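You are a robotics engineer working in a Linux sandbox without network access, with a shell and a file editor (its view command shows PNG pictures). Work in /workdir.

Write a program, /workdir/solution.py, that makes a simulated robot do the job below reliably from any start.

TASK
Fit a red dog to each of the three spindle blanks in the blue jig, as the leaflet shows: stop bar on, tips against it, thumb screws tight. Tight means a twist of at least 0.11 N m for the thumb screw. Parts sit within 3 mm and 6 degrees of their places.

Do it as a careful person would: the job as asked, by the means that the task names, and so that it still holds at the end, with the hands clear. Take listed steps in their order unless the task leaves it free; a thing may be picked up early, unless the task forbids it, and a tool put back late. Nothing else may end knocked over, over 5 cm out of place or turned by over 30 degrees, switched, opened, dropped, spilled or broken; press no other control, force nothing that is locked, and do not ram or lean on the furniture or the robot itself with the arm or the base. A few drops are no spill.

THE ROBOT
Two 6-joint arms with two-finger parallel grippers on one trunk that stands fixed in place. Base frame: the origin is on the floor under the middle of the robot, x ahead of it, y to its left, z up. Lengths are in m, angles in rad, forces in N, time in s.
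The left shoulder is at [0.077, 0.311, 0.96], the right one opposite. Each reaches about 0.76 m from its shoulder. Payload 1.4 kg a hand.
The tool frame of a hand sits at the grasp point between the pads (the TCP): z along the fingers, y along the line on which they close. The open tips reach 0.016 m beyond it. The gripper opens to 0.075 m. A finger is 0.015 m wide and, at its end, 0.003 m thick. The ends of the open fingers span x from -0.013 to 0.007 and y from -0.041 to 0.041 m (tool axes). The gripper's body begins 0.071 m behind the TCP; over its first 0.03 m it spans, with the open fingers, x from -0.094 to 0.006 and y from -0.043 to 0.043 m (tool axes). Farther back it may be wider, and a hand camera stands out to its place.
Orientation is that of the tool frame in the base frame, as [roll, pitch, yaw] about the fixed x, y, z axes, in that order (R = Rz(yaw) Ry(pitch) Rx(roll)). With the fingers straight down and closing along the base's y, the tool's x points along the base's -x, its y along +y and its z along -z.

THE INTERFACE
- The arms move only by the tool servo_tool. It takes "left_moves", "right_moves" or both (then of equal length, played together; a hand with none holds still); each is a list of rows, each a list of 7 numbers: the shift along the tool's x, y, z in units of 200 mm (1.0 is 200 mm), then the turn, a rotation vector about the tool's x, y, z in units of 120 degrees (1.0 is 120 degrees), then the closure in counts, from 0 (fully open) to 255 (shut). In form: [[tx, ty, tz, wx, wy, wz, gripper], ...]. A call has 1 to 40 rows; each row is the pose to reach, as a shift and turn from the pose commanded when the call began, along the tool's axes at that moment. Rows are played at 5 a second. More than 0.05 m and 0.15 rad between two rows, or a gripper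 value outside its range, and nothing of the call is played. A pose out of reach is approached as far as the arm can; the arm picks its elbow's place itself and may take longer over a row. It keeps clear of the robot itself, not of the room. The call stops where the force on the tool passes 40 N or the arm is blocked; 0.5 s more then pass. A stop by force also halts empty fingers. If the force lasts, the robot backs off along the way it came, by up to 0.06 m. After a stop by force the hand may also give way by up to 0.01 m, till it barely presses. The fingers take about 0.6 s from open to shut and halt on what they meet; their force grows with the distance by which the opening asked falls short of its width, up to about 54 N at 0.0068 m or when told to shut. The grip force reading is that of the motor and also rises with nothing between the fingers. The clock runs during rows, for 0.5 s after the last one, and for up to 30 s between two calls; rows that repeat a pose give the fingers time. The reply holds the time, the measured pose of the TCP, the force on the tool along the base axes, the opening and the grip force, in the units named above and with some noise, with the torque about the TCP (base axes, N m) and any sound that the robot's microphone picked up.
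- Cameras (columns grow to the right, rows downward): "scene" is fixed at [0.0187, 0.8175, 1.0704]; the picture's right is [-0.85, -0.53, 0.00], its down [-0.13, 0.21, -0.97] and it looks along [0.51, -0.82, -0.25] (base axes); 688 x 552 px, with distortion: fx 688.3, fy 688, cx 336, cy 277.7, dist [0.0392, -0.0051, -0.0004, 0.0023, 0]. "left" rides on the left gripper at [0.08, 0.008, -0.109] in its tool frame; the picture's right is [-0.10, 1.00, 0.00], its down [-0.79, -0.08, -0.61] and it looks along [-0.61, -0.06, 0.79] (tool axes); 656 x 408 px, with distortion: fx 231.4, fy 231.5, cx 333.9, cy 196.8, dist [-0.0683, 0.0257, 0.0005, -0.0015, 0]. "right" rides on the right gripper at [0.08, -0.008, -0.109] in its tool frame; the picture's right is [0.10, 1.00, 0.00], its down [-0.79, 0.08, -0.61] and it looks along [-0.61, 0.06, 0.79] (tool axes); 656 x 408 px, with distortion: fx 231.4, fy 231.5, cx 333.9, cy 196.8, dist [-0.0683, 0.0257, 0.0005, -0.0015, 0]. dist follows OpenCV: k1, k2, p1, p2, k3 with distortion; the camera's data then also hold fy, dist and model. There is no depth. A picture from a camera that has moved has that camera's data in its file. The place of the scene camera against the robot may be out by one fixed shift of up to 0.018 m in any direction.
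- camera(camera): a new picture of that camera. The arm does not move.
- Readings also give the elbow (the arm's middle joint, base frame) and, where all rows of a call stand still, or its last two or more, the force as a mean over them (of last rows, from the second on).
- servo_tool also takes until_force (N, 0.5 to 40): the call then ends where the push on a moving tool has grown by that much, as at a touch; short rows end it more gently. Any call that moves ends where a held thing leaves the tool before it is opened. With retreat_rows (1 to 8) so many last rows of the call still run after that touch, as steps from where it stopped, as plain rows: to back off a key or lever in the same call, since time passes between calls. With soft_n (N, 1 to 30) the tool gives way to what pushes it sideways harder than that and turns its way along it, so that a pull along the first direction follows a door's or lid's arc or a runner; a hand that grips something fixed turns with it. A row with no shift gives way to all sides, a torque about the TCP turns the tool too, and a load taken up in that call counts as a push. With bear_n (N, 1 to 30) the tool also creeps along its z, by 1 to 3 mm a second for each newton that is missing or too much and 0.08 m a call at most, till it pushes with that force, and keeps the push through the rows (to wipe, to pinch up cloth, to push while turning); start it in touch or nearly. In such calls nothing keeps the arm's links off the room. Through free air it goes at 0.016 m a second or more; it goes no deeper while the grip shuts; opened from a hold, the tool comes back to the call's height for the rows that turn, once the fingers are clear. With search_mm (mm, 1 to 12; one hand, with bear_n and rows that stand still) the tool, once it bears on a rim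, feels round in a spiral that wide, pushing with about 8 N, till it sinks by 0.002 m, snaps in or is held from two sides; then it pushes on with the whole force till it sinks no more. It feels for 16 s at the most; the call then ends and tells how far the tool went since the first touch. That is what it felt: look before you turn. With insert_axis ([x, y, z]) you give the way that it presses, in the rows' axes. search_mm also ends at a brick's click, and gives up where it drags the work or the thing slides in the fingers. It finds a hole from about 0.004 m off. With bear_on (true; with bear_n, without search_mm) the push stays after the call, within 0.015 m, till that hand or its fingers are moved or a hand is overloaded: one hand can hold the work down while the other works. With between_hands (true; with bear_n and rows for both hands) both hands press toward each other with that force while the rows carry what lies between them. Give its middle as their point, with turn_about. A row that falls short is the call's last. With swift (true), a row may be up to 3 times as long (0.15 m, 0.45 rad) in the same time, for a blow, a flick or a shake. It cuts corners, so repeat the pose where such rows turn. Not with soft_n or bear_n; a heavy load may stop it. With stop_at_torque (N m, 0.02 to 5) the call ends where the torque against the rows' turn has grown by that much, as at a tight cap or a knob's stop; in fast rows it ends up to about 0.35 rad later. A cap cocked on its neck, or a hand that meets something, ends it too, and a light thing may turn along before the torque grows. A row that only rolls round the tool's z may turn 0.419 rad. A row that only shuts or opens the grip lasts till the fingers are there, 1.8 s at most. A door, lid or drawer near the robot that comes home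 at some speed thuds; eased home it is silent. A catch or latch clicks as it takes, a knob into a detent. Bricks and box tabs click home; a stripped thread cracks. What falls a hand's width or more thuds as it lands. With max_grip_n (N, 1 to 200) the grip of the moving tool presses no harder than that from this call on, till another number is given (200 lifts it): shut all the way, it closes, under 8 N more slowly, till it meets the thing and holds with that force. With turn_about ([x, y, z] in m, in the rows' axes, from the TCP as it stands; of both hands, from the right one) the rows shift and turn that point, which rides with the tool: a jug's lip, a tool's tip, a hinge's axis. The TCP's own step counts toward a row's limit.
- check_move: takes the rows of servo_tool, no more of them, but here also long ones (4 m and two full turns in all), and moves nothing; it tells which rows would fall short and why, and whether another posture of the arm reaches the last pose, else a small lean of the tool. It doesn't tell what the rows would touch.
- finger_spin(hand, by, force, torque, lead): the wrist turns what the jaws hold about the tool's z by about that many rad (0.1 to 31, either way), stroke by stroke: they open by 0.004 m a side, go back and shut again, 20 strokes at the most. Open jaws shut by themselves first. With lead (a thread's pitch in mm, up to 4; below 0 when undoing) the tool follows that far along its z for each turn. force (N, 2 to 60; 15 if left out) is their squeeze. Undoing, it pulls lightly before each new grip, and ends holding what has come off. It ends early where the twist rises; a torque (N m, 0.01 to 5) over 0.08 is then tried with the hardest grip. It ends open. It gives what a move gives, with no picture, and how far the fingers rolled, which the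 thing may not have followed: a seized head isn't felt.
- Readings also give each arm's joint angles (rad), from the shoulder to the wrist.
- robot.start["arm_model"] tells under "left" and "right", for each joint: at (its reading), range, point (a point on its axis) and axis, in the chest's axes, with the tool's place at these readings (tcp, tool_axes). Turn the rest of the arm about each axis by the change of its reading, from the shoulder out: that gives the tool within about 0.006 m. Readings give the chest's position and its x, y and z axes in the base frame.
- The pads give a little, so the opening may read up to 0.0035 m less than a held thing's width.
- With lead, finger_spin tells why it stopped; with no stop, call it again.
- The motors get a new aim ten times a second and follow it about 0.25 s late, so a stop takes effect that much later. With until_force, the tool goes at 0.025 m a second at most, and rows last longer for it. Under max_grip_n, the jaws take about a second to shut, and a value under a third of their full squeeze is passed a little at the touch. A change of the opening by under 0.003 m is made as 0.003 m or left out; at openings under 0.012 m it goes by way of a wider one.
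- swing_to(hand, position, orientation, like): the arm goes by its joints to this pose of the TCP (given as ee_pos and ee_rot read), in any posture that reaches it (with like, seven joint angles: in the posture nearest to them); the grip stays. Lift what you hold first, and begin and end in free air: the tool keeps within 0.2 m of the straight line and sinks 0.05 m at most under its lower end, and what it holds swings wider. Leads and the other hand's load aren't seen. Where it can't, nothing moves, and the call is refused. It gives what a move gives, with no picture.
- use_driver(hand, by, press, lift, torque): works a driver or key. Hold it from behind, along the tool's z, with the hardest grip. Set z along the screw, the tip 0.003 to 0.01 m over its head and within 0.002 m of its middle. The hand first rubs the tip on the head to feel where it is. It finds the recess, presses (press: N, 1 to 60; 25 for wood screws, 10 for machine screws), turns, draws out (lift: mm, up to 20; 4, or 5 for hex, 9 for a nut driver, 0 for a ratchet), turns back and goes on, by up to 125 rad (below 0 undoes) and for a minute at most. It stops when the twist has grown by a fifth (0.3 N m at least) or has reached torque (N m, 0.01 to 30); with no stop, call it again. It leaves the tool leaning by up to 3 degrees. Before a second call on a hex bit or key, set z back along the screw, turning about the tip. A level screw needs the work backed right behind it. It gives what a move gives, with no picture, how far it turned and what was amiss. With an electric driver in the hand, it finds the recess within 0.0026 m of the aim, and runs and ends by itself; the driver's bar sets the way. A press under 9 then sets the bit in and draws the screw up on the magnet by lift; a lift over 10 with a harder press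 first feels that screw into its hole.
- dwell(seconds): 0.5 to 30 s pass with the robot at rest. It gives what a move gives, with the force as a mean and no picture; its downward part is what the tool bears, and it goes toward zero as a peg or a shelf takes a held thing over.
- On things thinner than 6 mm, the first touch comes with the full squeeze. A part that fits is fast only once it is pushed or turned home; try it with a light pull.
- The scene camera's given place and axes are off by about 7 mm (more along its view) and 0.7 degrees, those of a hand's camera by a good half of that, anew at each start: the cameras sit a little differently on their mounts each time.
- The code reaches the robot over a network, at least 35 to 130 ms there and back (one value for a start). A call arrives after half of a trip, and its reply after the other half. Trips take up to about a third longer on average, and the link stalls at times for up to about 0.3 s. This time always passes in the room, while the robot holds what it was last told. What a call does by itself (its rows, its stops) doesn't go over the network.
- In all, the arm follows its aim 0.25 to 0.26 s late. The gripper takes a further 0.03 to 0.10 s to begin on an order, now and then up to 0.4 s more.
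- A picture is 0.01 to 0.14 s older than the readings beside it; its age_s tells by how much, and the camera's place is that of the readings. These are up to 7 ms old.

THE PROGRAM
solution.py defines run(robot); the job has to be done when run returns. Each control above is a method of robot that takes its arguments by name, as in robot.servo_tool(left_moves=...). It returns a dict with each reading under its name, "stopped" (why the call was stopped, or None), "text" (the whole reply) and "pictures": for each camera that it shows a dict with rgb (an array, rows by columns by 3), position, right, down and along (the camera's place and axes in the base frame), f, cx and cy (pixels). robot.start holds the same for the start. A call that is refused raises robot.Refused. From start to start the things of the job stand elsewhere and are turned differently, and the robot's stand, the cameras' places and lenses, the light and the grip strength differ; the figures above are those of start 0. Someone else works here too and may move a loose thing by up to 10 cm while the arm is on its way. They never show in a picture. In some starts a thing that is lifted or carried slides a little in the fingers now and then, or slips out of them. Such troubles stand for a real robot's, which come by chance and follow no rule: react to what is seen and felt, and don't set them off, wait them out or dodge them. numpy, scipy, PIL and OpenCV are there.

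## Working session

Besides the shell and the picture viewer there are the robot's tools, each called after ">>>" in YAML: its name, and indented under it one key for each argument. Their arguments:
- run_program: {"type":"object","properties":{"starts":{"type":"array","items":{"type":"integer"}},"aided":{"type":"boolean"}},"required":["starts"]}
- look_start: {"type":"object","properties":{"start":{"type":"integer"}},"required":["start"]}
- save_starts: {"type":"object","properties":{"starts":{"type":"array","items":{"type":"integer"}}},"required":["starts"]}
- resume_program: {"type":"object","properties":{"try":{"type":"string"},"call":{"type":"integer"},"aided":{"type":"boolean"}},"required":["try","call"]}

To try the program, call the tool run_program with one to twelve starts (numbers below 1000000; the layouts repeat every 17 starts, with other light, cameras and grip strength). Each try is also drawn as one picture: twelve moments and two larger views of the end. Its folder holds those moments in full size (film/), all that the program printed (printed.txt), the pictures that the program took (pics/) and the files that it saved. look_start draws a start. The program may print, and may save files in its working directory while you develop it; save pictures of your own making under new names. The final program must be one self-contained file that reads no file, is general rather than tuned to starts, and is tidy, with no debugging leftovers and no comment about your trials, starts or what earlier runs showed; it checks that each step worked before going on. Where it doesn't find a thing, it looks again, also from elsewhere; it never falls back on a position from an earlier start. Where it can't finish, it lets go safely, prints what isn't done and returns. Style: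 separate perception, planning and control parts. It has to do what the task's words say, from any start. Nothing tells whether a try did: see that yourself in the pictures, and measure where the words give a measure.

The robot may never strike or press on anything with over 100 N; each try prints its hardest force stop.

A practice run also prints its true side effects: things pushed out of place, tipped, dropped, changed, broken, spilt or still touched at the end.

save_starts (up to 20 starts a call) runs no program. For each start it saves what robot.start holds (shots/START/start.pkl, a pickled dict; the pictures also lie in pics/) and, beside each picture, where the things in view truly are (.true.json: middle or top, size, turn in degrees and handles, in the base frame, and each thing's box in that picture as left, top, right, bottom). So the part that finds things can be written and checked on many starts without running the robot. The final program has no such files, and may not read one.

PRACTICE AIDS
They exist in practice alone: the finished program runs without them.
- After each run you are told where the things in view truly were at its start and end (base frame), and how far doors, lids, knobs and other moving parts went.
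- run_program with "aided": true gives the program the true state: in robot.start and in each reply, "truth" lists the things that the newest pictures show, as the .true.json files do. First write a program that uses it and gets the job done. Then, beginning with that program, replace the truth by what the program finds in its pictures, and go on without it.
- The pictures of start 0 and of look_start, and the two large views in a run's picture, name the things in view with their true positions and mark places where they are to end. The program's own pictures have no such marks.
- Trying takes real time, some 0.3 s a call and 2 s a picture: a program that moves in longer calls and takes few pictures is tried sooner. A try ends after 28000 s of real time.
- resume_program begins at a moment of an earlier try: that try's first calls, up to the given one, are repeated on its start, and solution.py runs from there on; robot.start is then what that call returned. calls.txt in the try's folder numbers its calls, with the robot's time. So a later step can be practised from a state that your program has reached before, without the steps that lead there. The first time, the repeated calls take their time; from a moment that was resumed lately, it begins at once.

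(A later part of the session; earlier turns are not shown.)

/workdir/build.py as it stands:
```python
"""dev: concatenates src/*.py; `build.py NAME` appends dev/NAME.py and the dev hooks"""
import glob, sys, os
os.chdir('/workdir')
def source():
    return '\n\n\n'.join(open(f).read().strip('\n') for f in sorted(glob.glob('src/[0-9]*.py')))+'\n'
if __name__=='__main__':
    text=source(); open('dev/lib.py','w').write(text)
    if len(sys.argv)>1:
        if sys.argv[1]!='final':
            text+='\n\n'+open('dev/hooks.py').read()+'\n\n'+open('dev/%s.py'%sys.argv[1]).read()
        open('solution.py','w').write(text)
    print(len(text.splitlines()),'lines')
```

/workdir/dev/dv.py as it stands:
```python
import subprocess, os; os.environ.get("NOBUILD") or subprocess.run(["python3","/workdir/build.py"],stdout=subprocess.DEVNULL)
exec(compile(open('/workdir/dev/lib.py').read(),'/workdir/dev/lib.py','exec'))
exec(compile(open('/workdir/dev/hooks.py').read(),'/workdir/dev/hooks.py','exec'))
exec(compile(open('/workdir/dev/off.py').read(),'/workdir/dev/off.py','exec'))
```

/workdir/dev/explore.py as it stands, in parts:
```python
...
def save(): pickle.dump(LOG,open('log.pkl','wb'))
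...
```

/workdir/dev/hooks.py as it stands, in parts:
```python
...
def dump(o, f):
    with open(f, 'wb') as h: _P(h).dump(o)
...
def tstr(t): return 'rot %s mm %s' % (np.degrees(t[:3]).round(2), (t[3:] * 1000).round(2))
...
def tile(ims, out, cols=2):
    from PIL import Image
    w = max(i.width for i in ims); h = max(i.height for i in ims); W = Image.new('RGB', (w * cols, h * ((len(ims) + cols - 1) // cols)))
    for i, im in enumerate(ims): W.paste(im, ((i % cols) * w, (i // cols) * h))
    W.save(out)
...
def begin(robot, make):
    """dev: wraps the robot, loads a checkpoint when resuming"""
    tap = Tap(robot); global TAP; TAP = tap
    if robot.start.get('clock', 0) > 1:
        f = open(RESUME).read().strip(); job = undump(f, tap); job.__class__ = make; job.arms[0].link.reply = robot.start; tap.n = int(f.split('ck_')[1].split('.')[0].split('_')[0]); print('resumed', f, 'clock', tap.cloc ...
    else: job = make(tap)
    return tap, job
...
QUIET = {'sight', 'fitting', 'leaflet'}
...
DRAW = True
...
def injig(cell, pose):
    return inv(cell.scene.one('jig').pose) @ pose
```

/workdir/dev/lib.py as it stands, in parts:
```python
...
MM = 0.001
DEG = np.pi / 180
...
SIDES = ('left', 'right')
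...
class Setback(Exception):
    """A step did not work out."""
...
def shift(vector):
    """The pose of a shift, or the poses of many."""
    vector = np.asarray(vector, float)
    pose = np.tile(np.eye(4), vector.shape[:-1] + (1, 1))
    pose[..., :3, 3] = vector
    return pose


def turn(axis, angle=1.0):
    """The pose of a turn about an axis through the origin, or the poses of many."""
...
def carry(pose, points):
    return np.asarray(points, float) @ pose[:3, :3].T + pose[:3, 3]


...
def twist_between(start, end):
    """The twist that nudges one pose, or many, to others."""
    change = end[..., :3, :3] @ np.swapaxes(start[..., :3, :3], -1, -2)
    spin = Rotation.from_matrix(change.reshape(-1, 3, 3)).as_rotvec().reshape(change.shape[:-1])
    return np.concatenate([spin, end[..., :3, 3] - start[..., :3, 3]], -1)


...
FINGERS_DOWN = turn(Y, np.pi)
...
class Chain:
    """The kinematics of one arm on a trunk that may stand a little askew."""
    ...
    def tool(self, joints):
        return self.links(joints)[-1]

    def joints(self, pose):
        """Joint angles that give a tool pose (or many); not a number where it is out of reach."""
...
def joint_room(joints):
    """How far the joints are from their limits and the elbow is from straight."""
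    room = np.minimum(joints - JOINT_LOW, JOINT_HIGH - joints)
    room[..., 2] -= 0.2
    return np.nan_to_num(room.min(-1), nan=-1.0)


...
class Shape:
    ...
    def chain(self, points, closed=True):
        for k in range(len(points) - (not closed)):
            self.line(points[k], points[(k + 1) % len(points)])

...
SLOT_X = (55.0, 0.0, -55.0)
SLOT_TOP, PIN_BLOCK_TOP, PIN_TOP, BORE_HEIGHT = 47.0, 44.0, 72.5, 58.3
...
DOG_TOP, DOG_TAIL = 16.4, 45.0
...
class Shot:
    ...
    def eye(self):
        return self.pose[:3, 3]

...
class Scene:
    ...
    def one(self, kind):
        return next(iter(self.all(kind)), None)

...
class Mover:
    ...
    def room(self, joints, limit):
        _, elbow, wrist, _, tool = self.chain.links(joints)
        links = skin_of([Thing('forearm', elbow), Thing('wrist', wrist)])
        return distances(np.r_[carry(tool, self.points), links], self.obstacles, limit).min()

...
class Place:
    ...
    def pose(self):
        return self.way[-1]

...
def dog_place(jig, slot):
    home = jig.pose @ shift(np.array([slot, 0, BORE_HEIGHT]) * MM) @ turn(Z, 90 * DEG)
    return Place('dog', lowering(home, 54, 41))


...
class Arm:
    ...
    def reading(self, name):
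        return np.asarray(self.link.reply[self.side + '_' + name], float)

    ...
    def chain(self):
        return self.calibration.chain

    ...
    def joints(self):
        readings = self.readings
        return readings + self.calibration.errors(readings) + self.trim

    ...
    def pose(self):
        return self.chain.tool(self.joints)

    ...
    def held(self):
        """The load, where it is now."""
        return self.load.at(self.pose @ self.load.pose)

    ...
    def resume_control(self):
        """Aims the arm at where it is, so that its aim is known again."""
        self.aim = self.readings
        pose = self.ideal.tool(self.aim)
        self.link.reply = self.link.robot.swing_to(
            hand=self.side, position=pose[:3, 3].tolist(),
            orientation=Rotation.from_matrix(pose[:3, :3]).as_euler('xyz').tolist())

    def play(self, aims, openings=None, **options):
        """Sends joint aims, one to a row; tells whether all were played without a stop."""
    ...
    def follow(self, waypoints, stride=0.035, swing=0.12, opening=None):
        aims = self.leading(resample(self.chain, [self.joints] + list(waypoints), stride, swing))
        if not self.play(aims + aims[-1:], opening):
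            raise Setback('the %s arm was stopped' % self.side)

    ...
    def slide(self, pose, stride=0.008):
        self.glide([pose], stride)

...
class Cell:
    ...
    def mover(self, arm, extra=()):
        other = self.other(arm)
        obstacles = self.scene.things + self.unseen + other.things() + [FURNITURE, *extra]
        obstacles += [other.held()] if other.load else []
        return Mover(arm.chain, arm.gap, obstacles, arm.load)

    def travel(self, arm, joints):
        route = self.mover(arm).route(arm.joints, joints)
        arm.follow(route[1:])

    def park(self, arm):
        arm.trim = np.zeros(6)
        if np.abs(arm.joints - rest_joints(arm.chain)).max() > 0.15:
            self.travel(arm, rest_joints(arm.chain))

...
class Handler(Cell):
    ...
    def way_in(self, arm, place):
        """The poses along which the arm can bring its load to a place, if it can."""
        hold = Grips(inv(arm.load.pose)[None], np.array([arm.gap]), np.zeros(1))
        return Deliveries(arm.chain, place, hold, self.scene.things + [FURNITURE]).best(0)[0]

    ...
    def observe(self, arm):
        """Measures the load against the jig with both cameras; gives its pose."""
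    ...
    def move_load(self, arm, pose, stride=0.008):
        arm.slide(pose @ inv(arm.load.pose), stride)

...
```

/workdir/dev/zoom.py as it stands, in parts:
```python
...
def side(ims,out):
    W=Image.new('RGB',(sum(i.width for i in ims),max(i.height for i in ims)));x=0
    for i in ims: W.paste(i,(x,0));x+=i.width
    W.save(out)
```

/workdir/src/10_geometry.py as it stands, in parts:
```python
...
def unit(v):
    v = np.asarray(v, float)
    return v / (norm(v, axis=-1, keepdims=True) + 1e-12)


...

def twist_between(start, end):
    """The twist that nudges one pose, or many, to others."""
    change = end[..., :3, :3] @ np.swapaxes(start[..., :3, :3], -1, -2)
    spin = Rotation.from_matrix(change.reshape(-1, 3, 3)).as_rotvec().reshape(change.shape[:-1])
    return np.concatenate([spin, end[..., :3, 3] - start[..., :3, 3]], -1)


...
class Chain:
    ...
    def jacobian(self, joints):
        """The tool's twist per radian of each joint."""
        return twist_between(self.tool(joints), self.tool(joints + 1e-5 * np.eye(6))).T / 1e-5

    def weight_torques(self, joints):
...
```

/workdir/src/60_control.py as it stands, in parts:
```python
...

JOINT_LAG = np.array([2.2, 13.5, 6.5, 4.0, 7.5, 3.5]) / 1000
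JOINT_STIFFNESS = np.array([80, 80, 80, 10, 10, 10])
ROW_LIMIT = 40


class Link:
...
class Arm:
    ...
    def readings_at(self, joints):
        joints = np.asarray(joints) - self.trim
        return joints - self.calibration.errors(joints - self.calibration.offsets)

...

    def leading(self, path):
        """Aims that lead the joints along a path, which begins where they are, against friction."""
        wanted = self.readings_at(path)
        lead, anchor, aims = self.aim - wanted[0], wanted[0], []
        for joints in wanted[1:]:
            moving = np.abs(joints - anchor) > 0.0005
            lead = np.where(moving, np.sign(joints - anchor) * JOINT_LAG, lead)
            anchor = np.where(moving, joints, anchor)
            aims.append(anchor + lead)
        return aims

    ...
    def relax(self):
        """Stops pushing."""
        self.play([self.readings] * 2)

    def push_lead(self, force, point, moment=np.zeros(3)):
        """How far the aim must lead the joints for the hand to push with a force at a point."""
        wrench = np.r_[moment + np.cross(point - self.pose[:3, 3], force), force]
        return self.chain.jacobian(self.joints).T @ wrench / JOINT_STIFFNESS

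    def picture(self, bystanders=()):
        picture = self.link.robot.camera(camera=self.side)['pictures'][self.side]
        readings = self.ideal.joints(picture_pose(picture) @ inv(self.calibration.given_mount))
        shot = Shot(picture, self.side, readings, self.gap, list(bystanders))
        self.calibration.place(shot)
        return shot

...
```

```bash
cd /workdir && cat > dev/x_id.py <<'E'
def run(robot):
    tap, cell = begin(robot, Handler)
    try:
        arm = cell.arms[0]; L = []; rng = np.random.default_rng(1)
        def rec(tag):
            L.append((tag, arm.aim.copy(), arm.readings, arm.reading('force'), arm.reading('joint angles')[[0,1,3,4,5,6]], arm.reading('moment'), tap.clock))
        base = np.array([0.41, 0.75, 1.15, 0.7, 1.78, 0.4]); cell.travel(arm, base); arm.play([base] * 3); rec(-1)
        for j, S in enumerate((.008, .035, .025, .025, .025, .02)):
            for k in range(50):
                arm.play([base + np.eye(6)[j] * rng.uniform(-S, S)] * 2); rec(j)
            arm.play([base] * 2); rec(-1)
        for k in range(60):
            arm.play([base + rng.uniform(-1, 1, 6) * (.008, .035, .025, .025, .025, .02)] * 2); rec(6)
        pickle.dump(L, open('ctl.pkl', 'wb'))
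    except Exception: traceback.print_exc(file=sys.stdout)
E
python3 build.py x_id; ls /workdir/runs/010_start0/ck_*_survey.pkl > dev/resume.txt; python3 -c "import matplotlib; print(matplotlib.__version__)"
```

```text
2150 linesTraceback (most recent call last):
  File "<string>", line 1, in <module>
    import matplotlib; print(matplotlib.__version__)
    ^^^^^^^^^^^^^^^^^
ModuleNotFoundError: No module named 'matplotlib'
```

>>> resume_program:
  try: "010_start0"
  call: 64

```text
start 0: the program ran to its end; ended at 494 s after 368 calls; force stops 0; side effects: none; picture: runs/017_start0/film.png
truly, at the start (base frame, m): stop bar middle [0.605, 0.275, 0.761], turned -4.0 degrees; carrier dog middle [0.54, 0.34, 0.784], turned -94.0 degrees; spindle blank middle [0.517, -0.192, 0.77], turned 147.0 degrees; carrier dog middle [0.535, 0.28, 0.784], turned -94.0 degrees; spindle blank middle [0.565, -0.206, 0.77], turned 73.0 degrees; carrier dog middle [0.531, 0.221, 0.784], turned -94.0 degrees; spindle blank middle [0.613, -0.22, 0.77], turned 0.0 degrees; thumb screw middle [0.421, 0.458, 0.751], turned 104.0 degrees; thumb screw middle [0.38, 0.369, 0.751], turned -44.0 degrees; thumb screw middle [0.383, 0.175, 0.751], turned -163.0 degrees; dog board middle [0.535, 0.28, 0.763], turned -94.0 degrees
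truly, at the end (base frame, m): stop bar middle [0.605, 0.275, 0.761], turned -4.0 degrees; carrier dog middle [0.54, 0.34, 0.784], turned -94.0 degrees; spindle blank middle [0.517, -0.192, 0.77], turned 147.0 degrees; carrier dog middle [0.535, 0.28, 0.784], turned -94.0 degrees; spindle blank middle [0.565, -0.206, 0.77], turned 73.0 degrees; carrier dog middle [0.531, 0.221, 0.784], turned -94.0 degrees; spindle blank middle [0.613, -0.22, 0.77], turned 0.0 degrees; thumb screw middle [0.421, 0.458, 0.751], turned 104.0 degrees; thumb screw middle [0.38, 0.369, 0.751], turned -44.0 degrees; thumb screw middle [0.383, 0.175, 0.751], turned -163.0 degrees; dog board middle [0.535, 0.28, 0.763], turned -94.0 degrees; dog fitting leaflet middle [0.8, 0.161, 0.873], turned -79.0 degrees; blank board middle [0.565, -0.206, 0.755], turned -107.0 degrees
resumed /workdir/runs/010_start0/ck_64_survey.pkl clock 131.8
```

```bash
cd /workdir && cat >> dev/off.py <<'E'
def plot(series, size=(520, 340), title=''):
    """series: list of (x, y, colour, line)"""
    from PIL import Image, ImageDraw
    im = Image.new('RGB', size, 'white'); d = ImageDraw.Draw(im)
    xs = np.concatenate([np.asarray(s[0], float) for s in series]); ys = np.concatenate([np.asarray(s[1], float) for s in series])
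    x0, x1, y0, y1 = xs.min(), xs.max() + 1e-9, ys.min(), ys.max() + 1e-9
    P = lambda x, y: (40 + (x - x0) / (x1 - x0) * (size[0] - 50), size[1] - 20 - (y - y0) / (y1 - y0) * (size[1] - 35))
    def ticks(a, b):
        st = 10 ** np.floor(np.log10((b - a) / 4)); st *= [k for k in (1, 2, 5, 10) if (b - a) / (st * k) < 10][0]
        return np.arange(np.ceil(a / st) * st, b, st)
    for t in ticks(x0, x1): d.line([P(t, y0), P(t, y1)], fill='#888' if abs(t) < 1e-9 else '#ddd'); d.text((P(t, y0)[0] - 5, size[1] - 15), '%g' % round(t, 6), fill='black')
    for t in ticks(y0, y1): d.line([P(x0, t), P(x1, t)], fill='#888' if abs(t) < 1e-9 else '#ddd'); d.text((2, P(x0, t)[1] - 5), '%g' % round(t, 6), fill='black')
    for x, y, c, line in series:
        pts = [P(a, b) for a, b in zip(x, y)]
        if line: d.line(pts, fill=c)
        for a, b in pts: d.ellipse([a - 2, b - 2, a + 2, b + 2], fill=c)
    d.text((50, 2), title, fill='black'); return im
E
cat > /tmp/a.py <<'E'
exec(open('/workdir/dev/dv.py').read())
L=pickle.load(open(sys.argv[1],'rb')); tag=np.array([l[0] for l in L]); aim=np.array([l[1] for l in L])*1e3; q=np.array([(l[2]+l[4])/2 for l in L])*1e3
ims=[]
for j in range(6):
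    S=[]
    for t,c in((j,'blue'),(6,'red')):
        k=np.nonzero(tag==t)[0]; S.append((aim[k,j]-q[k-1,j],aim[k,j]-q[k,j],c,False))
    ims.append(plot(S,title='J%d lag after vs lag demanded'%(j+1)))
    k=np.nonzero(tag==j)[0]; print(j+1,'others sd',np.diff(q[k],axis=0).std(0).round(1))
tile(ims,'/tmp/m.png',3)
E
python3 /tmp/a.py runs/017_start0/ctl.pkl
```

```text
1 others sd [3.8 0.8 3.  2.7 0.7 1.9]
2 others sd [ 1.2 10.7  3.7  5.4  1.2  0.5]
3 others sd [ 1.1  1.3 13.1  3.1  1.1  0.5]
4 others sd [ 0.8  0.7  2.5 16.2  1.1  0.7]
5 others sd [ 1.6  0.9  2.8  3.7 12.   0.7]
6 others sd [ 1.2  0.6  2.5  3.1  1.2 12. ]
```

View /tmp/m.png

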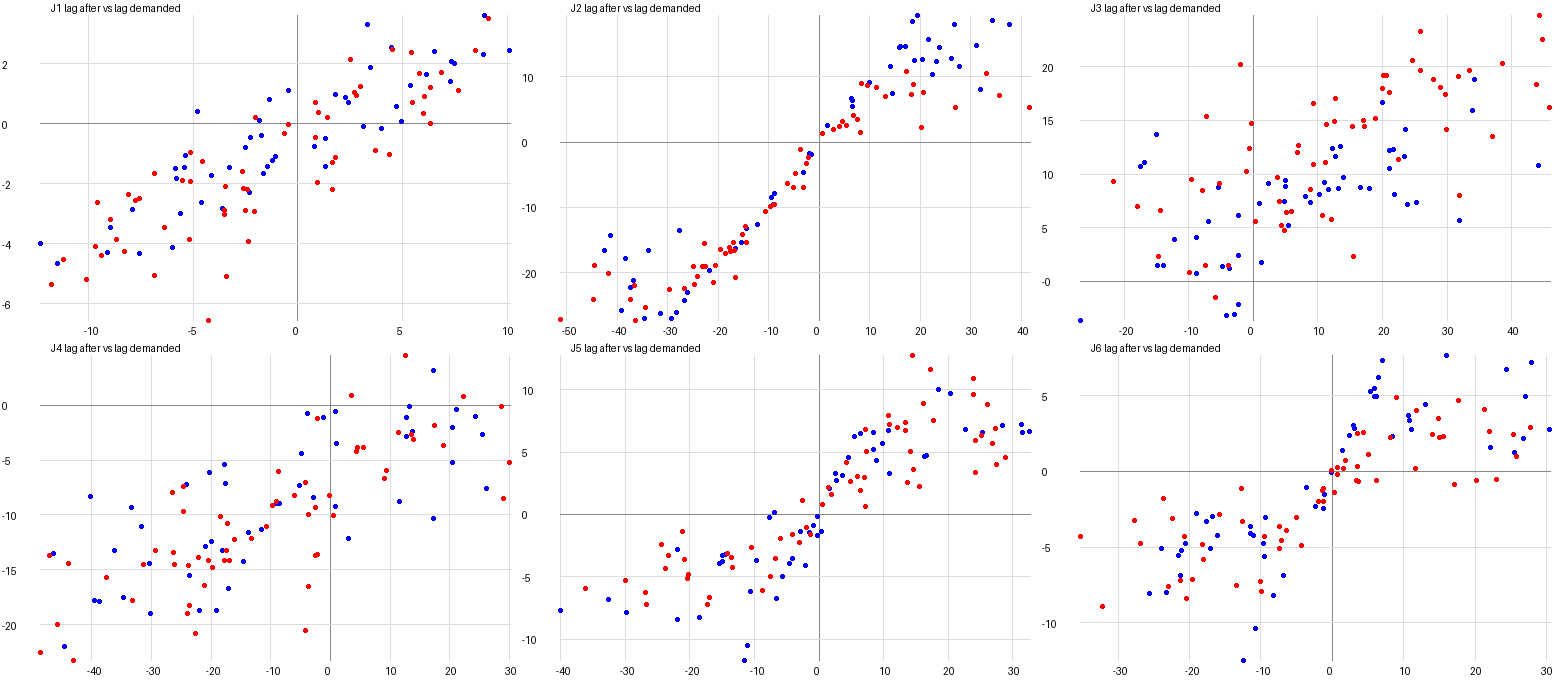

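```bash
cd /workdir && cat > dev/x_id.py <<'E'
def run(robot):
    tap, cell = begin(robot, Handler)
    try:
        L = []; rng = np.random.default_rng(1)
        for arm in cell.arms:
            arm.resume_control(); n = 0
            while n < 40:
                b = rng.uniform(-.8, .1) * arm.chain.sign; r = rng.uniform(.33, .62)
                T = shift(arm.chain.base[:3, 3] * [1, 1, 0] + [r * np.cos(b), r * np.sin(b), rng.uniform(.87, .9)]) @ turn(Z, b) @ turn(Y, -rng.uniform(0, 45) * DEG) @ turn(X, rng.uniform(-20, 20) * DEG) @ turn(Z, rng.uniform(-1, 1)) @ FINGERS_DOWN
                q = arm.chain.joints(T)
                if joint_room(q[None])[0] < .1 or cell.mover(arm).room(q, .04) < .04: continue
                n += 1
                def rec(tag, q0, want):
                    L.append((arm.side, tag, q0, want, arm.aim.copy(), arm.readings, arm.reading('force')))
                q0 = arm.readings; arm.follow([q]); rec(0, q0, q)
                for tag, d in ((1, 15), (2, 22), (3, 26)):
                    q0 = arm.readings; P = shift(-d * MM * Z) @ T
                    try: arm.slide(P, 0.004)
                    except Setback: break
                    rec(tag, q0, arm.chain.joints(P))
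            cell.park(arm)
        pickle.dump(L, open('ctl.pkl', 'wb'))
    except Exception: traceback.print_exc(file=sys.stdout)
E
python3 build.py x_id
```

```text
2158 lines
```

>>> run_program:
  starts: [0,4]

```text
start 0: the program ran to its end; ended at 516 s after 324 calls; force stops 0; side effects: none; picture: runs/018_start0/film.png
truly, at the start (base frame, m): stop bar middle [0.605, 0.275, 0.761], turned -4.0 degrees; carrier dog middle [0.54, 0.34, 0.784], turned -94.0 degrees; spindle blank middle [0.517, -0.192, 0.77], turned 147.0 degrees; carrier dog middle [0.535, 0.28, 0.784], turned -94.0 degrees; spindle blank middle [0.565, -0.206, 0.77], turned 73.0 degrees; carrier dog middle [0.531, 0.221, 0.784], turned -94.0 degrees; spindle blank middle [0.613, -0.22, 0.77], turned 0.0 degrees; thumb screw middle [0.421, 0.458, 0.751], turned 104.0 degrees; thumb screw middle [0.38, 0.369, 0.751], turned -44.0 degrees; thumb screw middle [0.383, 0.175, 0.751], turned -163.0 degrees; dog board middle [0.535, 0.28, 0.763], turned -94.0 degrees
truly, at the end (base frame, m): stop bar middle [0.605, 0.275, 0.761], turned -4.0 degrees; carrier dog middle [0.54, 0.34, 0.784], turned -94.0 degrees; spindle blank middle [0.517, -0.192, 0.77], turned 147.0 degrees; carrier dog middle [0.535, 0.28, 0.784], turned -94.0 degrees; spindle blank middle [0.565, -0.206, 0.77], turned 73.0 degrees; carrier dog middle [0.531, 0.22, 0.784], turned -95.0 degrees; spindle blank middle [0.613, -0.22, 0.77], turned 0.0 degrees; thumb screw middle [0.421, 0.458, 0.751], turned 104.0 degrees; thumb screw middle [0.38, 0.369, 0.751], turned -44.0 degrees; thumb screw middle [0.383, 0.175, 0.751], turned -163.0 degrees; dog board middle [0.535, 0.28, 0.763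], turned -94.0 degrees

start 4: the program ran to its end; ended at 507 s after 324 calls; force stops 0; side effects: none; picture: runs/018_start4/film.png
truly, at the start (base frame, m): stop bar middle [0.65, 0.127, 0.761], turned 54.0 degrees; carrier dog middle [0.555, 0.176, 0.784], turned -89.0 degrees; spindle blank middle [0.451, -0.354, 0.77], turned 165.0 degrees; carrier dog middle [0.557, 0.116, 0.784], turned -89.0 degrees; spindle blank middle [0.501, -0.352, 0.77], turned 91.0 degrees; carrier dog middle [0.558, 0.057, 0.784], turned -89.0 degrees; spindle blank middle [0.551, -0.351, 0.77], turned 18.0 degrees; thumb screw middle [0.449, 0.158, 0.753], turned -127.0 degrees; thumb screw middle [0.386, 0.112, 0.751], turned -94.0 degrees; thumb screw middle [0.435, 0.046, 0.751], turned -143.0 degrees; blank board middle [0.501, -0.352, 0.755], turned -89.0 degrees; dog board middle [0.557, 0.116, 0.763], turned -89.0 degrees
truly, at the end (base frame, m): stop bar middle [0.65, 0.127, 0.761], turned 54.0 degrees; carrier dog middle [0.555, 0.176, 0.784], turned -89.0 degrees; spindle blank middle [0.451, -0.354, 0.77], turned 165.0 degrees; carrier dog middle [0.557, 0.116, 0.784], turned -89.0 degrees; spindle blank middle [0.501, -0.352, 0.77], turned 91.0 degrees; carrier dog middle [0.558, 0.057, 0.784], turned -89.0 degrees; spindle blank middle [0.551, -0.351, 0.77], turned 18.0 degrees; thumb screw middle [0.449, 0.158, 0.753], turned -127.0 degrees; thumb screw middle [0.386, 0.112, 0.751], turned -94.0 degrees; thumb screw middle [0.33, 0.032, 0.751], turned 176.0 degrees; blank board middle [0.501, -0.352, 0.755], turned -89.0 degrees
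```

```bash
cd /workdir && cat > /tmp/a.py <<'E'
exec(open('/workdir/dev/dv.py').read())
L=sum([[(n,)+l for l in pickle.load(open('runs/018_start%d/ctl.pkl'%n,'rb'))] for n in (0,4)],[])
st=np.array([l[0] for l in L]); side=np.array([l[1] for l in L]); tag=np.array([l[2] for l in L]); q0,want,aim,q=(np.array([l[k] for l in L]) for k in(3,4,5,6))
ims=[];ims2=[]
for j in range(6):
    S=[];S2=[]
    for (s,d),c in zip(itertools.product((0,4),SIDES),('blue','cyan','red','orange')):
        k=(st==s)&(side==d); S.append((np.clip((aim-q0)[k,j]*1e3,-70,70),(aim-q)[k,j]*1e3,c,False))
        k&=tag==1; S2.append((q[k,2],(aim-q)[k,j]*1e3,c,False))
    ims.append(plot(S,(520,280),title='J%d lag after vs lag demanded'%(j+1)))
    if j in(1,2,3): ims2.append(plot(S2,(520,280),title='J%d lag vs elbow (descent)'%(j+1)))
tile(ims+ims2,'/tmp/m.png',3)
for t in range(4):
    E=np.array([twist_between(Chain(s).tool(w),Chain(s).tool(x)) for s,w,x in zip(side[tag==t],want[tag==t],q[tag==t])])
    b=np.array([-Chain(s).sign*x[0] for s,x in zip(side[tag==t],q[tag==t])]); R=np.c_[E[:,3]*np.cos(b)+E[:,4]*np.sin(b),-E[:,3]*np.sin(b)+E[:,4]*np.cos(b),E[:,5]]*1e3
    print(t,R.mean(0),R.std(0),'bent',R[q[tag==t,2]>1.2].mean(0),R[q[tag==t,2]>1.2].std(0))
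E
python3 /tmp/a.py
```

```text
0 [ 0.47 -0.23  0.21] [1.36 1.19 1.56] bent [ 0.43 -0.22  0.08] [1.33 1.05 1.45]
1 [-0.21 -0.14 -0.66] [0.79 0.77 1.47] bent [-0.18 -0.17 -0.88] [0.74 0.77 1.3 ]
2 [-0.2  -0.06 -0.43] [0.9  0.79 1.77] bent [-0.26  0.   -0.78] [0.78 0.76 1.57]
3 [-0.1  -0.04 -0.31] [0.84 0.66 1.72] bent [-0.2  -0.05 -0.69] [0.79 0.64 1.47]
```

View /tmp/m.png

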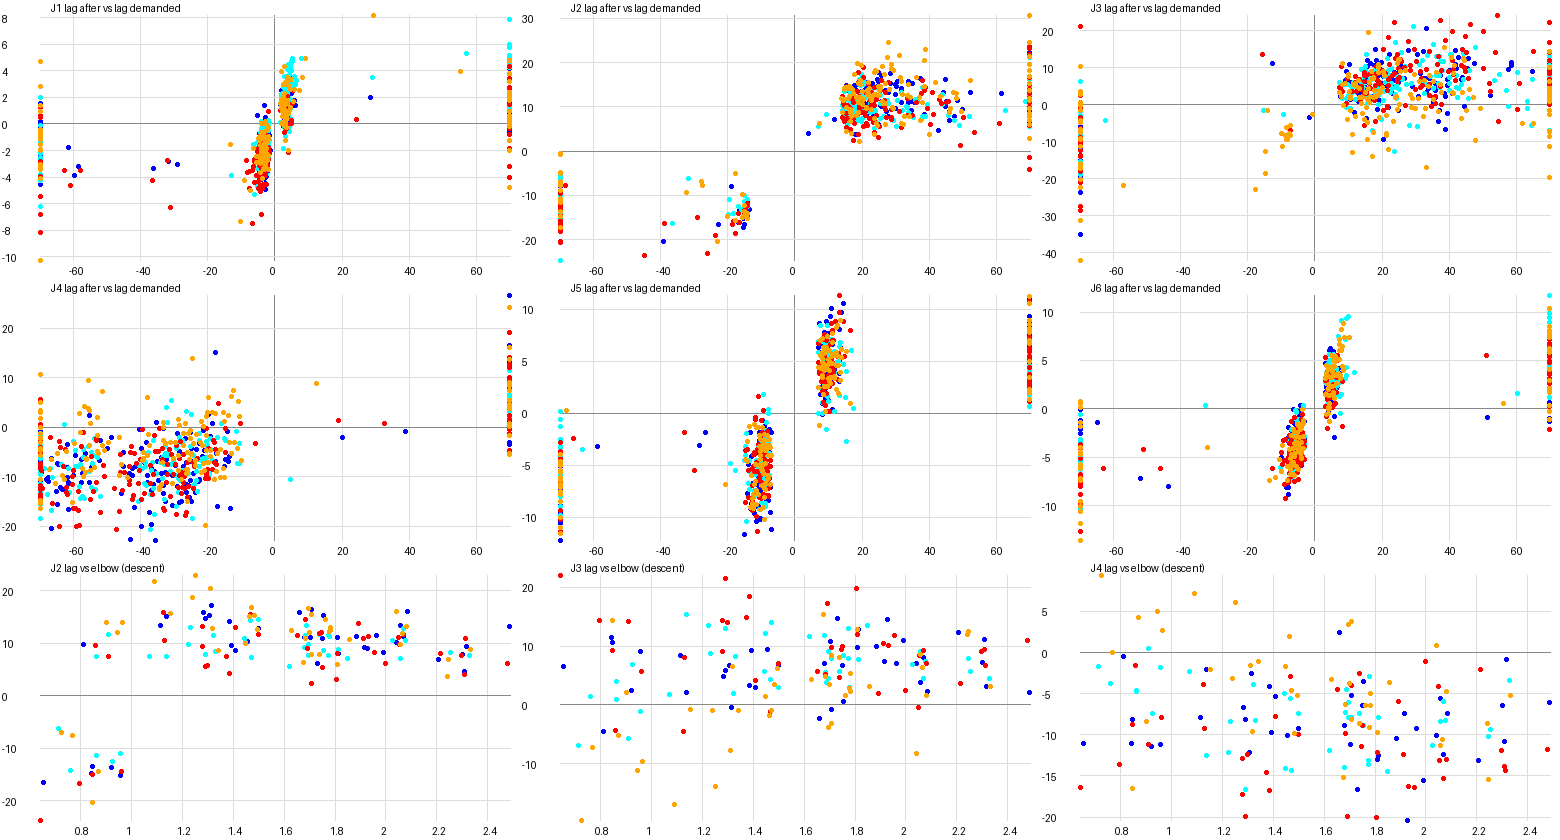

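```bash
cd /workdir && cat > dev/x_ins.py <<'E'
def run(robot):
    tap, cell = begin(robot, Handler)
    try:
        arm = cell.arms[0]; jig = cell.scene.one('jig'); place = dog_place(jig, SLOT_X[0]); way = cell.way_in(arm, place)
        tip = -DOG_TAIL * MM * Z; mouth = np.array([SLOT_X[0], 0, SLOT_TOP]) * MM; entry = shift((SLOT_TOP - BORE_HEIGHT + DOG_TAIL) * MM * Z) @ way[-1]
        def where(): return ((carry(injig(cell, arm.held().pose), tip) - mouth) * 1e3).round(1)
        global DRAW; DRAW = False; QUIET.add('track')
        for off in ((1.2, 0), (-1.2, 0), (0, 1.2), (0, -1.2), (2, 2), (-2, -2), (2, -2), (-2, 2)):
            o = jig.pose[:3, :3] @ np.r_[off, 0] * MM
            cell.move_load(arm, shift(o + 20 * MM * Z) @ entry); cell.move_load(arm, shift(o + 6 * MM * Z) @ entry, .004); cell.observe(arm); a = where()
            cell.move_load(arm, shift(o - 6 * MM * Z) @ entry, .003); b = where(); F = arm.reading('force'); cell.observe(arm); c = where()
            print(off, 'hover', a, 'landed', b, 'seen', c, 'F', F)
            if c[2] > -2:
                t0 = tap.clock
                r = tap.servo_tool(left_moves=[[0, 0, 0, 0, 0, 0, 255]] * 5, bear_n=6, search_mm=4, insert_axis=(arm.pose[:3, :3].T @ -Z).tolist()); arm.link.reply = r
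                print('   search', where(), 'F', arm.reading('force'), '%.0fs' % (tap.clock - t0), [l for l in r['text'].split('\n') if not l.startswith(('left_', 'right_', 'clock', 'chest'))])
                arm.resume_control(); cell.observe(arm); print('   seen', where(), tstr(twist_between(entry, arm.held().pose)))
                cell.move_load(arm, shift(25 * MM * Z) @ arm.held().pose)
    except Exception: traceback.print_exc(file=sys.stdout)
E
python3 build.py x_ins; ls /workdir/runs/016_start0/ck_*_doghover.pkl > dev/resume.txt
```

```text
2154 lines
```

>>> resume_program:
  try: "016_start0"
  call: 171

```text
start 0: the program ran to its end; ended at 469 s after 81 calls; force stops 0; side effects: carrier is still touched; picture: runs/019_start0/film.png
truly, at the start (base frame, m): stop bar middle [0.605, 0.275, 0.761], turned -4.0 degrees; carrier dog middle [0.54, 0.34, 0.784], turned -94.0 degrees; spindle blank middle [0.517, -0.192, 0.77], turned 147.0 degrees; carrier dog middle [0.535, 0.28, 0.784], turned -94.0 degrees; spindle blank middle [0.565, -0.206, 0.77], turned 73.0 degrees; carrier dog middle [0.531, 0.221, 0.784], turned -94.0 degrees; spindle blank middle [0.613, -0.22, 0.77], turned 0.0 degrees; thumb screw middle [0.421, 0.458, 0.751], turned 104.0 degrees; thumb screw middle [0.38, 0.369, 0.751], turned -44.0 degrees; thumb screw middle [0.383, 0.175, 0.751], turned -163.0 degrees; dog board middle [0.535, 0.28, 0.763], turned -94.0 degrees
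truly, at the end (base frame, m): stop bar middle [0.54, 0.114, 0.795], turned 90.0 degrees; carrier dog middle [0.54, 0.34, 0.784], turned -94.0 degrees; spindle blank middle [0.517, -0.192, 0.77], turned 147.0 degrees; carrier dog middle [0.595, 0.089, 0.802], turned -88.0 degrees; spindle blank middle [0.565, -0.206, 0.77], turned 73.0 degrees; carrier dog middle [0.531, 0.221, 0.784], turned -94.0 degrees; spindle blank middle [0.613, -0.22, 0.77], turned 0.0 degrees; thumb screw middle [0.421, 0.458, 0.751], turned 104.0 degrees; thumb screw middle [0.38, 0.369, 0.751], turned -44.0 degrees; thumb screw middle [0.383, 0.175, 0.751], turned -163.0 degrees; dog fitting leaflet middle [0.8, 0.161, 0.873], turned -79.0 degrees; dog board middle [0.535, 0.28, 0.763], turned -94.0 degrees; blank board middle [0.565, -0.206, 0.755], turned -107.0 degrees
resumed /workdir/runs/016_start0/ck_171_doghover.pkl clock 335.7
(1.2, 0) hover [-2.  -0.3 -0.3] landed [-0.3  1.1 -7.9] seen [-0.1  0.2 -7.4] F [ 0.9 -1.1 -0.9]
(-1.2, 0) hover [-3.6  1.8  1.7] landed [-3.2  0.6 -2.5] seen [-2.4  1.8 -0.3] F [-2.9  0.9  1.9]
   search [  0.1   1.  -33.3] F [-4.   1.   6.5] 20s ["left joints allow a turn about the tool's z of: [0.524, -1.571]", 'the left tool went since the first touch: [-0.0004, -0.0004, -0.002]']
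   seen [ -0.4   0.8 -32.9] rot [ 1.12  0.67 -0.95] mm [  0.07  -0.13 -32.87]
(0, 1.2) hover [-3.7  0.8  2.8] landed [ 0.5  0.3 -7.2] seen [-0.2  0.2 -7.5] F [-3.   1.1 -1.4]
(0, -1.2) hover [-3.9  1.4  2.2] landed [-0.7  0.1 -8.6] seen [-0.2  0.2 -6.9] F [-1.7  1.  -0.3]
(2, 2) hover [-2.3  2.7 -0.2] landed [ 3.1  1.  -0.7] seen [ 3.4  1.1 -0.3] F [ 0.7 -1.4  5.8]
   search [ 3.6 -2.6 -1.4] F [ 0.9 -0.5  6.7] 17s ["left joints allow a turn about the tool's z of: [0.175, -1.571]", 'the left tool went since the first touch: [-0.0001, -0.0007, -0.0002]']
   seen [8.3 0.7 0. ] rot [ 0.57 -6.07  0.92] mm [ 3.57  0.42 -0.25]
(-2, -2) hover [-7.8 -2.7 -0.4] landed [-3.7 -3.9 -0.4] seen [-3.6 -4.5 -0.2] F [ 1.1 -1.   1.9]
   search [-1.5 -7.1 -2. ] F [ 0.2 -0.7  4.8] 18s ["left joints allow a turn about the tool's z of: [0.175, -1.571]", 'the left tool went since the first touch: [0.0002, -0.0006, -0.0003]']
   seen [ 2.  -6.5 -0.2] rot [-1.32 -5.14 -0.15] mm [-1.92 -5.45 -0.35]
(2, -2) hover [-3.7 -0.5 -0.3] landed [ 3.3 -3.9 -1.2] seen [ 3.3 -3.6 -0.2] F [-1.6  0.6  1.4]
   search [ 5.3 -5.9 -1.5] F [-2.   0.8  4.1] 18s ["left joints allow a turn about the tool's z of: [0.349, -1.571]", 'the left tool went since the first touch: [0.0, -0.0008, -0.0001]']
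   seen [ 8.6 -5.5  0.1] rot [-1.12 -5.06  0.26] mm [ 4.74 -4.45 -0.1 ]
(-2, 2) hover [-6.5  1.8  1.9] landed [-1.1  1.  -0.5] seen [-2.5  0.7 -0.3] F [-2.   0.4  1.1]
   [stopped #248 servo_tool: stopped in row 5 (left hand): it sank and bears again, or is held from two sides; the commanded pose is now the measured one]
   search [ -1.2  -0.2 -31.9] F [ 0.5 -0.5 -0.2] 10s ["left joints allow a turn about the tool's z of: [0.175, -1.571]", 'the left tool went since the first touch: [0.0019, -0.0004, -0.0326]', 'stopped in row 5 (left hand): it sank and bears again, or is held from two sides; the commanded pose is now the measured one']
   seen [ -0.    0.4 -33. ] rot [-0.14  0.77 -0.75] mm [  0.58   0.49 -33.01]
```

```bash
cd /workdir && cat runs/019_start0/printed.txt
```

```text
resumed /workdir/runs/016_start0/ck_171_doghover.pkl clock 335.7
(1.2, 0) hover [-2.  -0.3 -0.3] landed [-0.3  1.1 -7.9] seen [-0.1  0.2 -7.4] F [ 0.9 -1.1 -0.9]
(-1.2, 0) hover [-3.6  1.8  1.7] landed [-3.2  0.6 -2.5] seen [-2.4  1.8 -0.3] F [-2.9  0.9  1.9]
   search [  0.1   1.  -33.3] F [-4.   1.   6.5] 20s ["left joints allow a turn about the tool's z of: [0.524, -1.571]", 'the left tool went since the first touch: [-0.0004, -0.0004, -0.002]']
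   seen [ -0.4   0.8 -32.9] rot [ 1.12  0.67 -0.95] mm [  0.07  -0.13 -32.87]
(0, 1.2) hover [-3.7  0.8  2.8] landed [ 0.5  0.3 -7.2] seen [-0.2  0.2 -7.5] F [-3.   1.1 -1.4]
(0, -1.2) hover [-3.9  1.4  2.2] landed [-0.7  0.1 -8.6] seen [-0.2  0.2 -6.9] F [-1.7  1.  -0.3]
(2, 2) hover [-2.3  2.7 -0.2] landed [ 3.1  1.  -0.7] seen [ 3.4  1.1 -0.3] F [ 0.7 -1.4  5.8]
   search [ 3.6 -2.6 -1.4] F [ 0.9 -0.5  6.7] 17s ["left joints allow a turn about the tool's z of: [0.175, -1.571]", 'the left tool went since the first touch: [-0.0001, -0.0007, -0.0002]']
   seen [8.3 0.7 0. ] rot [ 0.57 -6.07  0.92] mm [ 3.57  0.42 -0.25]
(-2, -2) hover [-7.8 -2.7 -0.4] landed [-3.7 -3.9 -0.4] seen [-3.6 -4.5 -0.2] F [ 1.1 -1.   1.9]
   search [-1.5 -7.1 -2. ] F [ 0.2 -0.7  4.8] 18s ["left joints allow a turn about the tool's z of: [0.175, -1.571]", 'the left tool went since the first touch: [0.0002, -0.0006, -0.0003]']
   seen [ 2.  -6.5 -0.2] rot [-1.32 -5.14 -0.15] mm [-1.92 -5.45 -0.35]
(2, -2) hover [-3.7 -0.5 -0.3] landed [ 3.3 -3.9 -1.2] seen [ 3.3 -3.6 -0.2] F [-1.6  0.6  1.4]
   search [ 5.3 -5.9 -1.5] F [-2.   0.8  4.1] 18s ["left joints allow a turn about the tool's z of: [0.349, -1.571]", 'the left tool went since the first touch: [0.0, -0.0008, -0.0001]']
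   seen [ 8.6 -5.5  0.1] rot [-1.12 -5.06  0.26] mm [ 4.74 -4.45 -0.1 ]
(-2, 2) hover [-6.5  1.8  1.9] landed [-1.1  1.  -0.5] seen [-2.5  0.7 -0.3] F [-2.   0.4  1.1]
   [stopped #248 servo_tool: stopped in row 5 (left hand): it sank and bears again, or is held from two sides; the commanded pose is now the measured one]
   search [ -1.2  -0.2 -31.9] F [ 0.5 -0.5 -0.2] 10s ["left joints allow a turn about the tool's z of: [0.175, -1.571]", 'the left tool went since the first touch: [0.0019, -0.0004, -0.0326]', 'stopped in row 5 (left hand): it sank and bears again, or is held from two sides; the commanded pose is now the measured one']
   seen [ -0.    0.4 -33. ] rot [-0.14  0.77 -0.75] mm [  0.58   0.49 -33.01]
```

```bash
cd /workdir/runs/016_start0 && ls pics | tail -12; python3 -c "
from PIL import Image
import glob
a=Image.open('tr_163.png');b=Image.open('tr_133.png')
W=Image.new('RGB',(1620,540));W.paste(a,(0,0));W.paste(b,(1080,0));W.save('/tmp/m.png')"
```

```text
185_left.json
185_left.png
187_right.json
187_right.png
196_left.json
196_left.png
197_right.json
197_right.png
208_left.json
208_left.png
209_right.json
209_right.png
```

View /tmp/m.png

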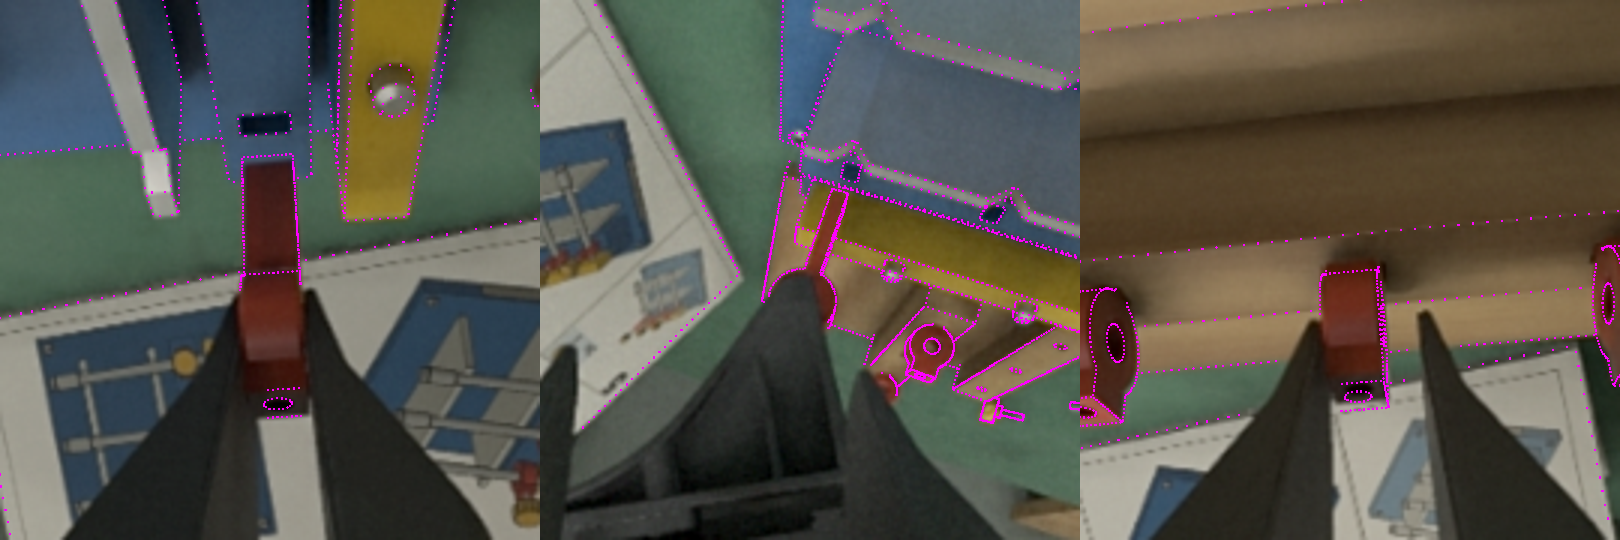

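```bash
cd /workdir && python3 - <<'E'
p='src/10_geometry.py'; s=open(p).read()
s=s.replace('''        """The tool's twist per radian of each joint."""
        return twist_between(self.tool(joints), self.tool(joints + 1e-5 * np.eye(6))).T / 1e-5
''','''        """The tool's twist per radian of each joint, a row to a joint."""
        tools = self.tool(np.asarray(joints)[..., None, :] + 1e-5 * np.eye(7, 6))
        return twist_between(tools[..., 6:, :, :], tools[..., :6, :, :]) / 1e-5
''')
s=s.replace('''def twist_between(start, end):''','''def swivel(pose, point, spin):
    """Turns a pose about a point of the base frame."""
    return shift(point) @ turn(spin) @ shift(-point) @ pose


def twist_between(start, end):''')
open(p,'w').write(s)
p='src/60_control.py'; s=open(p).read()
s=s.replace("np.array([2.2, 13.5, 6.5, 4.0, 7.5, 3.5]) / 1000","np.array([2.0, 12.5, 7.0, 6.5, 5.5, 3.7]) / 1000")
s=s.replace('''ROW_LIMIT = 40
''','''ROW_LIMIT = 40
WEIGHTS = {'bar': 1.3, 'dog': 0.6, 'blank': 0.65, 'screw': 0.35}
''')
s=s.replace('''        wanted = self.readings_at(path)
''','''        wanted = self.readings_at(path) + self.load_lead(path)
''')
a=s.index('    def push_lead'); b=s.index('    def picture')
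s=s[:a]+'''    def push(self, forces, point):
        """Pushes from where the hand is with each of some forces in turn, at a point."""
        wrenches = np.c_[np.cross(point - self.pose[:3, 3], forces), forces]
        leads = wrenches @ self.chain.jacobian(self.joints).T / JOINT_STIFFNESS
        leads += JOINT_LAG * np.tanh(leads / JOINT_LAG)
        if not self.play(self.readings + self.load_lead(self.joints) + leads):
            raise Setback('the %s arm was stopped' % self.side)

'''+s[b:]
s=s.replace('''    def leading(self, path):''','''    def load_lead(self, joints):
        """How far the aim must lead the soft joints for them to bear the load."""
        weight = WEIGHTS[self.load.kind] if self.load else 0.0
        return weight * self.chain.jacobian(joints)[..., 5] / JOINT_STIFFNESS

    def leading(self, path):''')
s=s.replace("self.play([self.readings] * 2)","self.play([self.readings + self.load_lead(self.joints)] * 2)")
open(p,'w').write(s)
E
cat > dev/x_ins.py <<'E'
def run(robot):
    tap, cell = begin(robot, Handler)
    try:
        arm = cell.arms[0]; jig = cell.scene.one('jig'); place = dog_place(jig, SLOT_X[0]); way = cell.way_in(arm, place)
        tip = -DOG_TAIL * MM * Z; mouth = np.array([SLOT_X[0], 0, SLOT_TOP]) * MM; entry = shift((SLOT_TOP - BORE_HEIGHT + DOG_TAIL) * MM * Z) @ way[-1]
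        def where(): return ((carry(injig(cell, arm.held().pose), tip) - mouth) * 1e3).round(1)
        def ang(): return np.degrees(twist_between(entry, arm.held().pose)[:3]).round(1)
        global DRAW; DRAW = False; QUIET.add('track')
        for d in ((1, 1), (-1, 1), (1, -1), (-1, -1)) * 2:
            lean = jig.pose[:3, :3] @ unit(np.r_[d, 0]); M = carry(entry, tip)
            tilted = shift(-2.8 * MM * lean) @ swivel(entry, M, np.cross(Z, lean) * 6 * DEG)
            cell.move_load(arm, shift(20 * MM * Z) @ tilted); cell.move_load(arm, shift(6 * MM * Z) @ tilted, .004); a0 = where(); cell.observe(arm); a = where()
            cell.move_load(arm, shift(-1.5 * MM * Z) @ tilted, .003); b = where(); F = arm.reading('force')
            print(d, 'hover', a0, a, 'landed', b, 'F', F)
            for f in ([-1.5 * Z] * 2 + [-2 * Z + k * lean for k in (.5, 1, 1.5, 2, 2.5, 2.5)],):
                arm.push(np.array(f), carry(arm.held().pose, tip)); b = where(); F = arm.reading('force'); cell.observe(arm)
                print('    pushed', b, 'seen', where(), ang(), 'F', F)
            arm.relax(); cell.move_load(arm, shift(12 * MM * Z) @ arm.held().pose)
    except Exception: traceback.print_exc(file=sys.stdout)
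E
python3 build.py x_ins
```

```text
2169 lines
```

>>> resume_program:
  try: "016_start0"
  call: 171

```text
start 0: the program ran to its end; ended at 397 s after 60 calls; force stops 0; side effects: carrier is still touched; picture: runs/020_start0/film.png
truly, at the start (base frame, m): stop bar middle [0.605, 0.275, 0.761], turned -4.0 degrees; carrier dog middle [0.54, 0.34, 0.784], turned -94.0 degrees; spindle blank middle [0.517, -0.192, 0.77], turned 147.0 degrees; carrier dog middle [0.535, 0.28, 0.784], turned -94.0 degrees; spindle blank middle [0.565, -0.206, 0.77], turned 73.0 degrees; carrier dog middle [0.531, 0.221, 0.784], turned -94.0 degrees; spindle blank middle [0.613, -0.22, 0.77], turned 0.0 degrees; thumb screw middle [0.421, 0.458, 0.751], turned 104.0 degrees; thumb screw middle [0.38, 0.369, 0.751], turned -44.0 degrees; thumb screw middle [0.383, 0.175, 0.751], turned -163.0 degrees; dog board middle [0.535, 0.28, 0.763], turned -94.0 degrees
truly, at the end (base frame, m): stop bar middle [0.54, 0.114, 0.795], turned 91.0 degrees; carrier dog middle [0.54, 0.34, 0.784], turned -94.0 degrees; spindle blank middle [0.517, -0.192, 0.77], turned 147.0 degrees; carrier dog middle [0.619, 0.143, 0.836], turned -83.0 degrees; spindle blank middle [0.565, -0.206, 0.77], turned 73.0 degrees; carrier dog middle [0.531, 0.221, 0.784], turned -94.0 degrees; spindle blank middle [0.613, -0.22, 0.77], turned 0.0 degrees; thumb screw middle [0.421, 0.458, 0.751], turned 104.0 degrees; thumb screw middle [0.38, 0.369, 0.751], turned -44.0 degrees; thumb screw middle [0.383, 0.175, 0.751], turned -163.0 degrees; dog fitting leaflet middle [0.8, 0.161, 0.873], turned -79.0 degrees; dog board middle [0.535, 0.28, 0.763], turned -94.0 degrees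; blank board middle [0.565, -0.206, 0.755], turned -107.0 degrees
resumed /workdir/runs/016_start0/ck_171_doghover.pkl clock 335.7
(1, 1) hover [-2.8 -1.6  2.5] [-5.2 -2.6  1.9] landed [-2.  -2.7  0.6] F [ 2.6 -0.4 -0.8]
    pushed [ 0.2  2.3 -5.1] seen [ 0.   3.9 -6.2] [-3.9  4.4 -0.3] F [-0.4 -2.1 -0.1]
(-1, 1) hover [ 2.  -2.7  5.5] [-0.5 -4.1  5.8] landed [ 3.9 -2.6 -0.6] F [ 0.6 -0.4 -1. ]
    pushed [ 2.6  0.9 -3.6] seen [ 5.8 -3.6 -0.9] [-4.6 -7.6 -0.9] F [ 0.7 -1.6  4.8]
(1, -1) hover [-1.4  1.6  6.3] [3.7 5.6 6. ] landed [13.5 -5.1 15.5] F [-3.   2.5  1.7]
    pushed [ 21.5 -20.   10.2] seen [ 19.6 -16.6   5.7] [-0.1  1.8  0.9] F [-1.2  1.  -1.4]
(-1, -1) hover [ 6.6 -0.3 11.1] [ 9.4 -0.  12.4] landed [ 2.2  0.9 -0.8] F [-3.2  0.9 -1. ]
    pushed [-1.4  0.2 -3.8] seen [-2.6 -5.8  0.2] [ 3.4 -3.1 -1. ] F [-1.9  1.5  0.3]
(1, 1) hover [17.8 12.5 19.8] [15.7 16.6 19. ] landed [19.9 14.5  9.5] F [-0.9  1.5 -0.4]
    pushed [41.4 49.1  9.3] seen [38.8 45.   8.3] [ 2.3 -3.6  4. ] F [ 1.6 -1.4 -0.5]
(-1, 1) hover [17.4 13.4 15.1] [22.2 14.3 16.7] landed [19.7 13.6  7.8] F [ 1.7 -0.7 -0.4]
    pushed [ 9.7 49.3 -2. ] seen [11.4 47.  -1.4] [ 3.4 -6.7  3. ] F [ 0.5  0.7 -0.3]
Traceback (most recent call last):
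  File "solution.py", line 2162, in run
    cell.move_load(arm, shift(20 * MM * Z) @ tilted); cell.move_load(arm, shift(6 * MM * Z) @ tilted, .004); a0 = where(); cell.observe(arm); a = where()
    ~~~~~~~~~~~~~~^^^^^^^^^^^^^^^^^^^^^^^^^^^^^^^^^^
  File "solution.py", line 2032, in move_load
    arm.slide(pose @ inv(arm.load.pose), stride)
    ~~~~~~~~~^^^^^^^^^^^^^^^^^^^^^^^^^^^^^^^^^^^
  File "solution.py", line 1794, in slide
    self.glide([pose], stride)
    ~~~~~~~~~~^^^^^^^^^^^^^^^^
  File "solution.py", line 1791, in glide
    self.follow(self.joints_for(np.concatenate(path)), stride, 12 * stride)
                ~~~~~~~~~~~~~~~^^^^^^^^^^^^^^^^^^^^^^
  File "solution.py", line 1785, in joints_for
    raise Setback('out of the %s arm\'s reach' % self.side)
job_state.Setback: out of the left arm's reach
```

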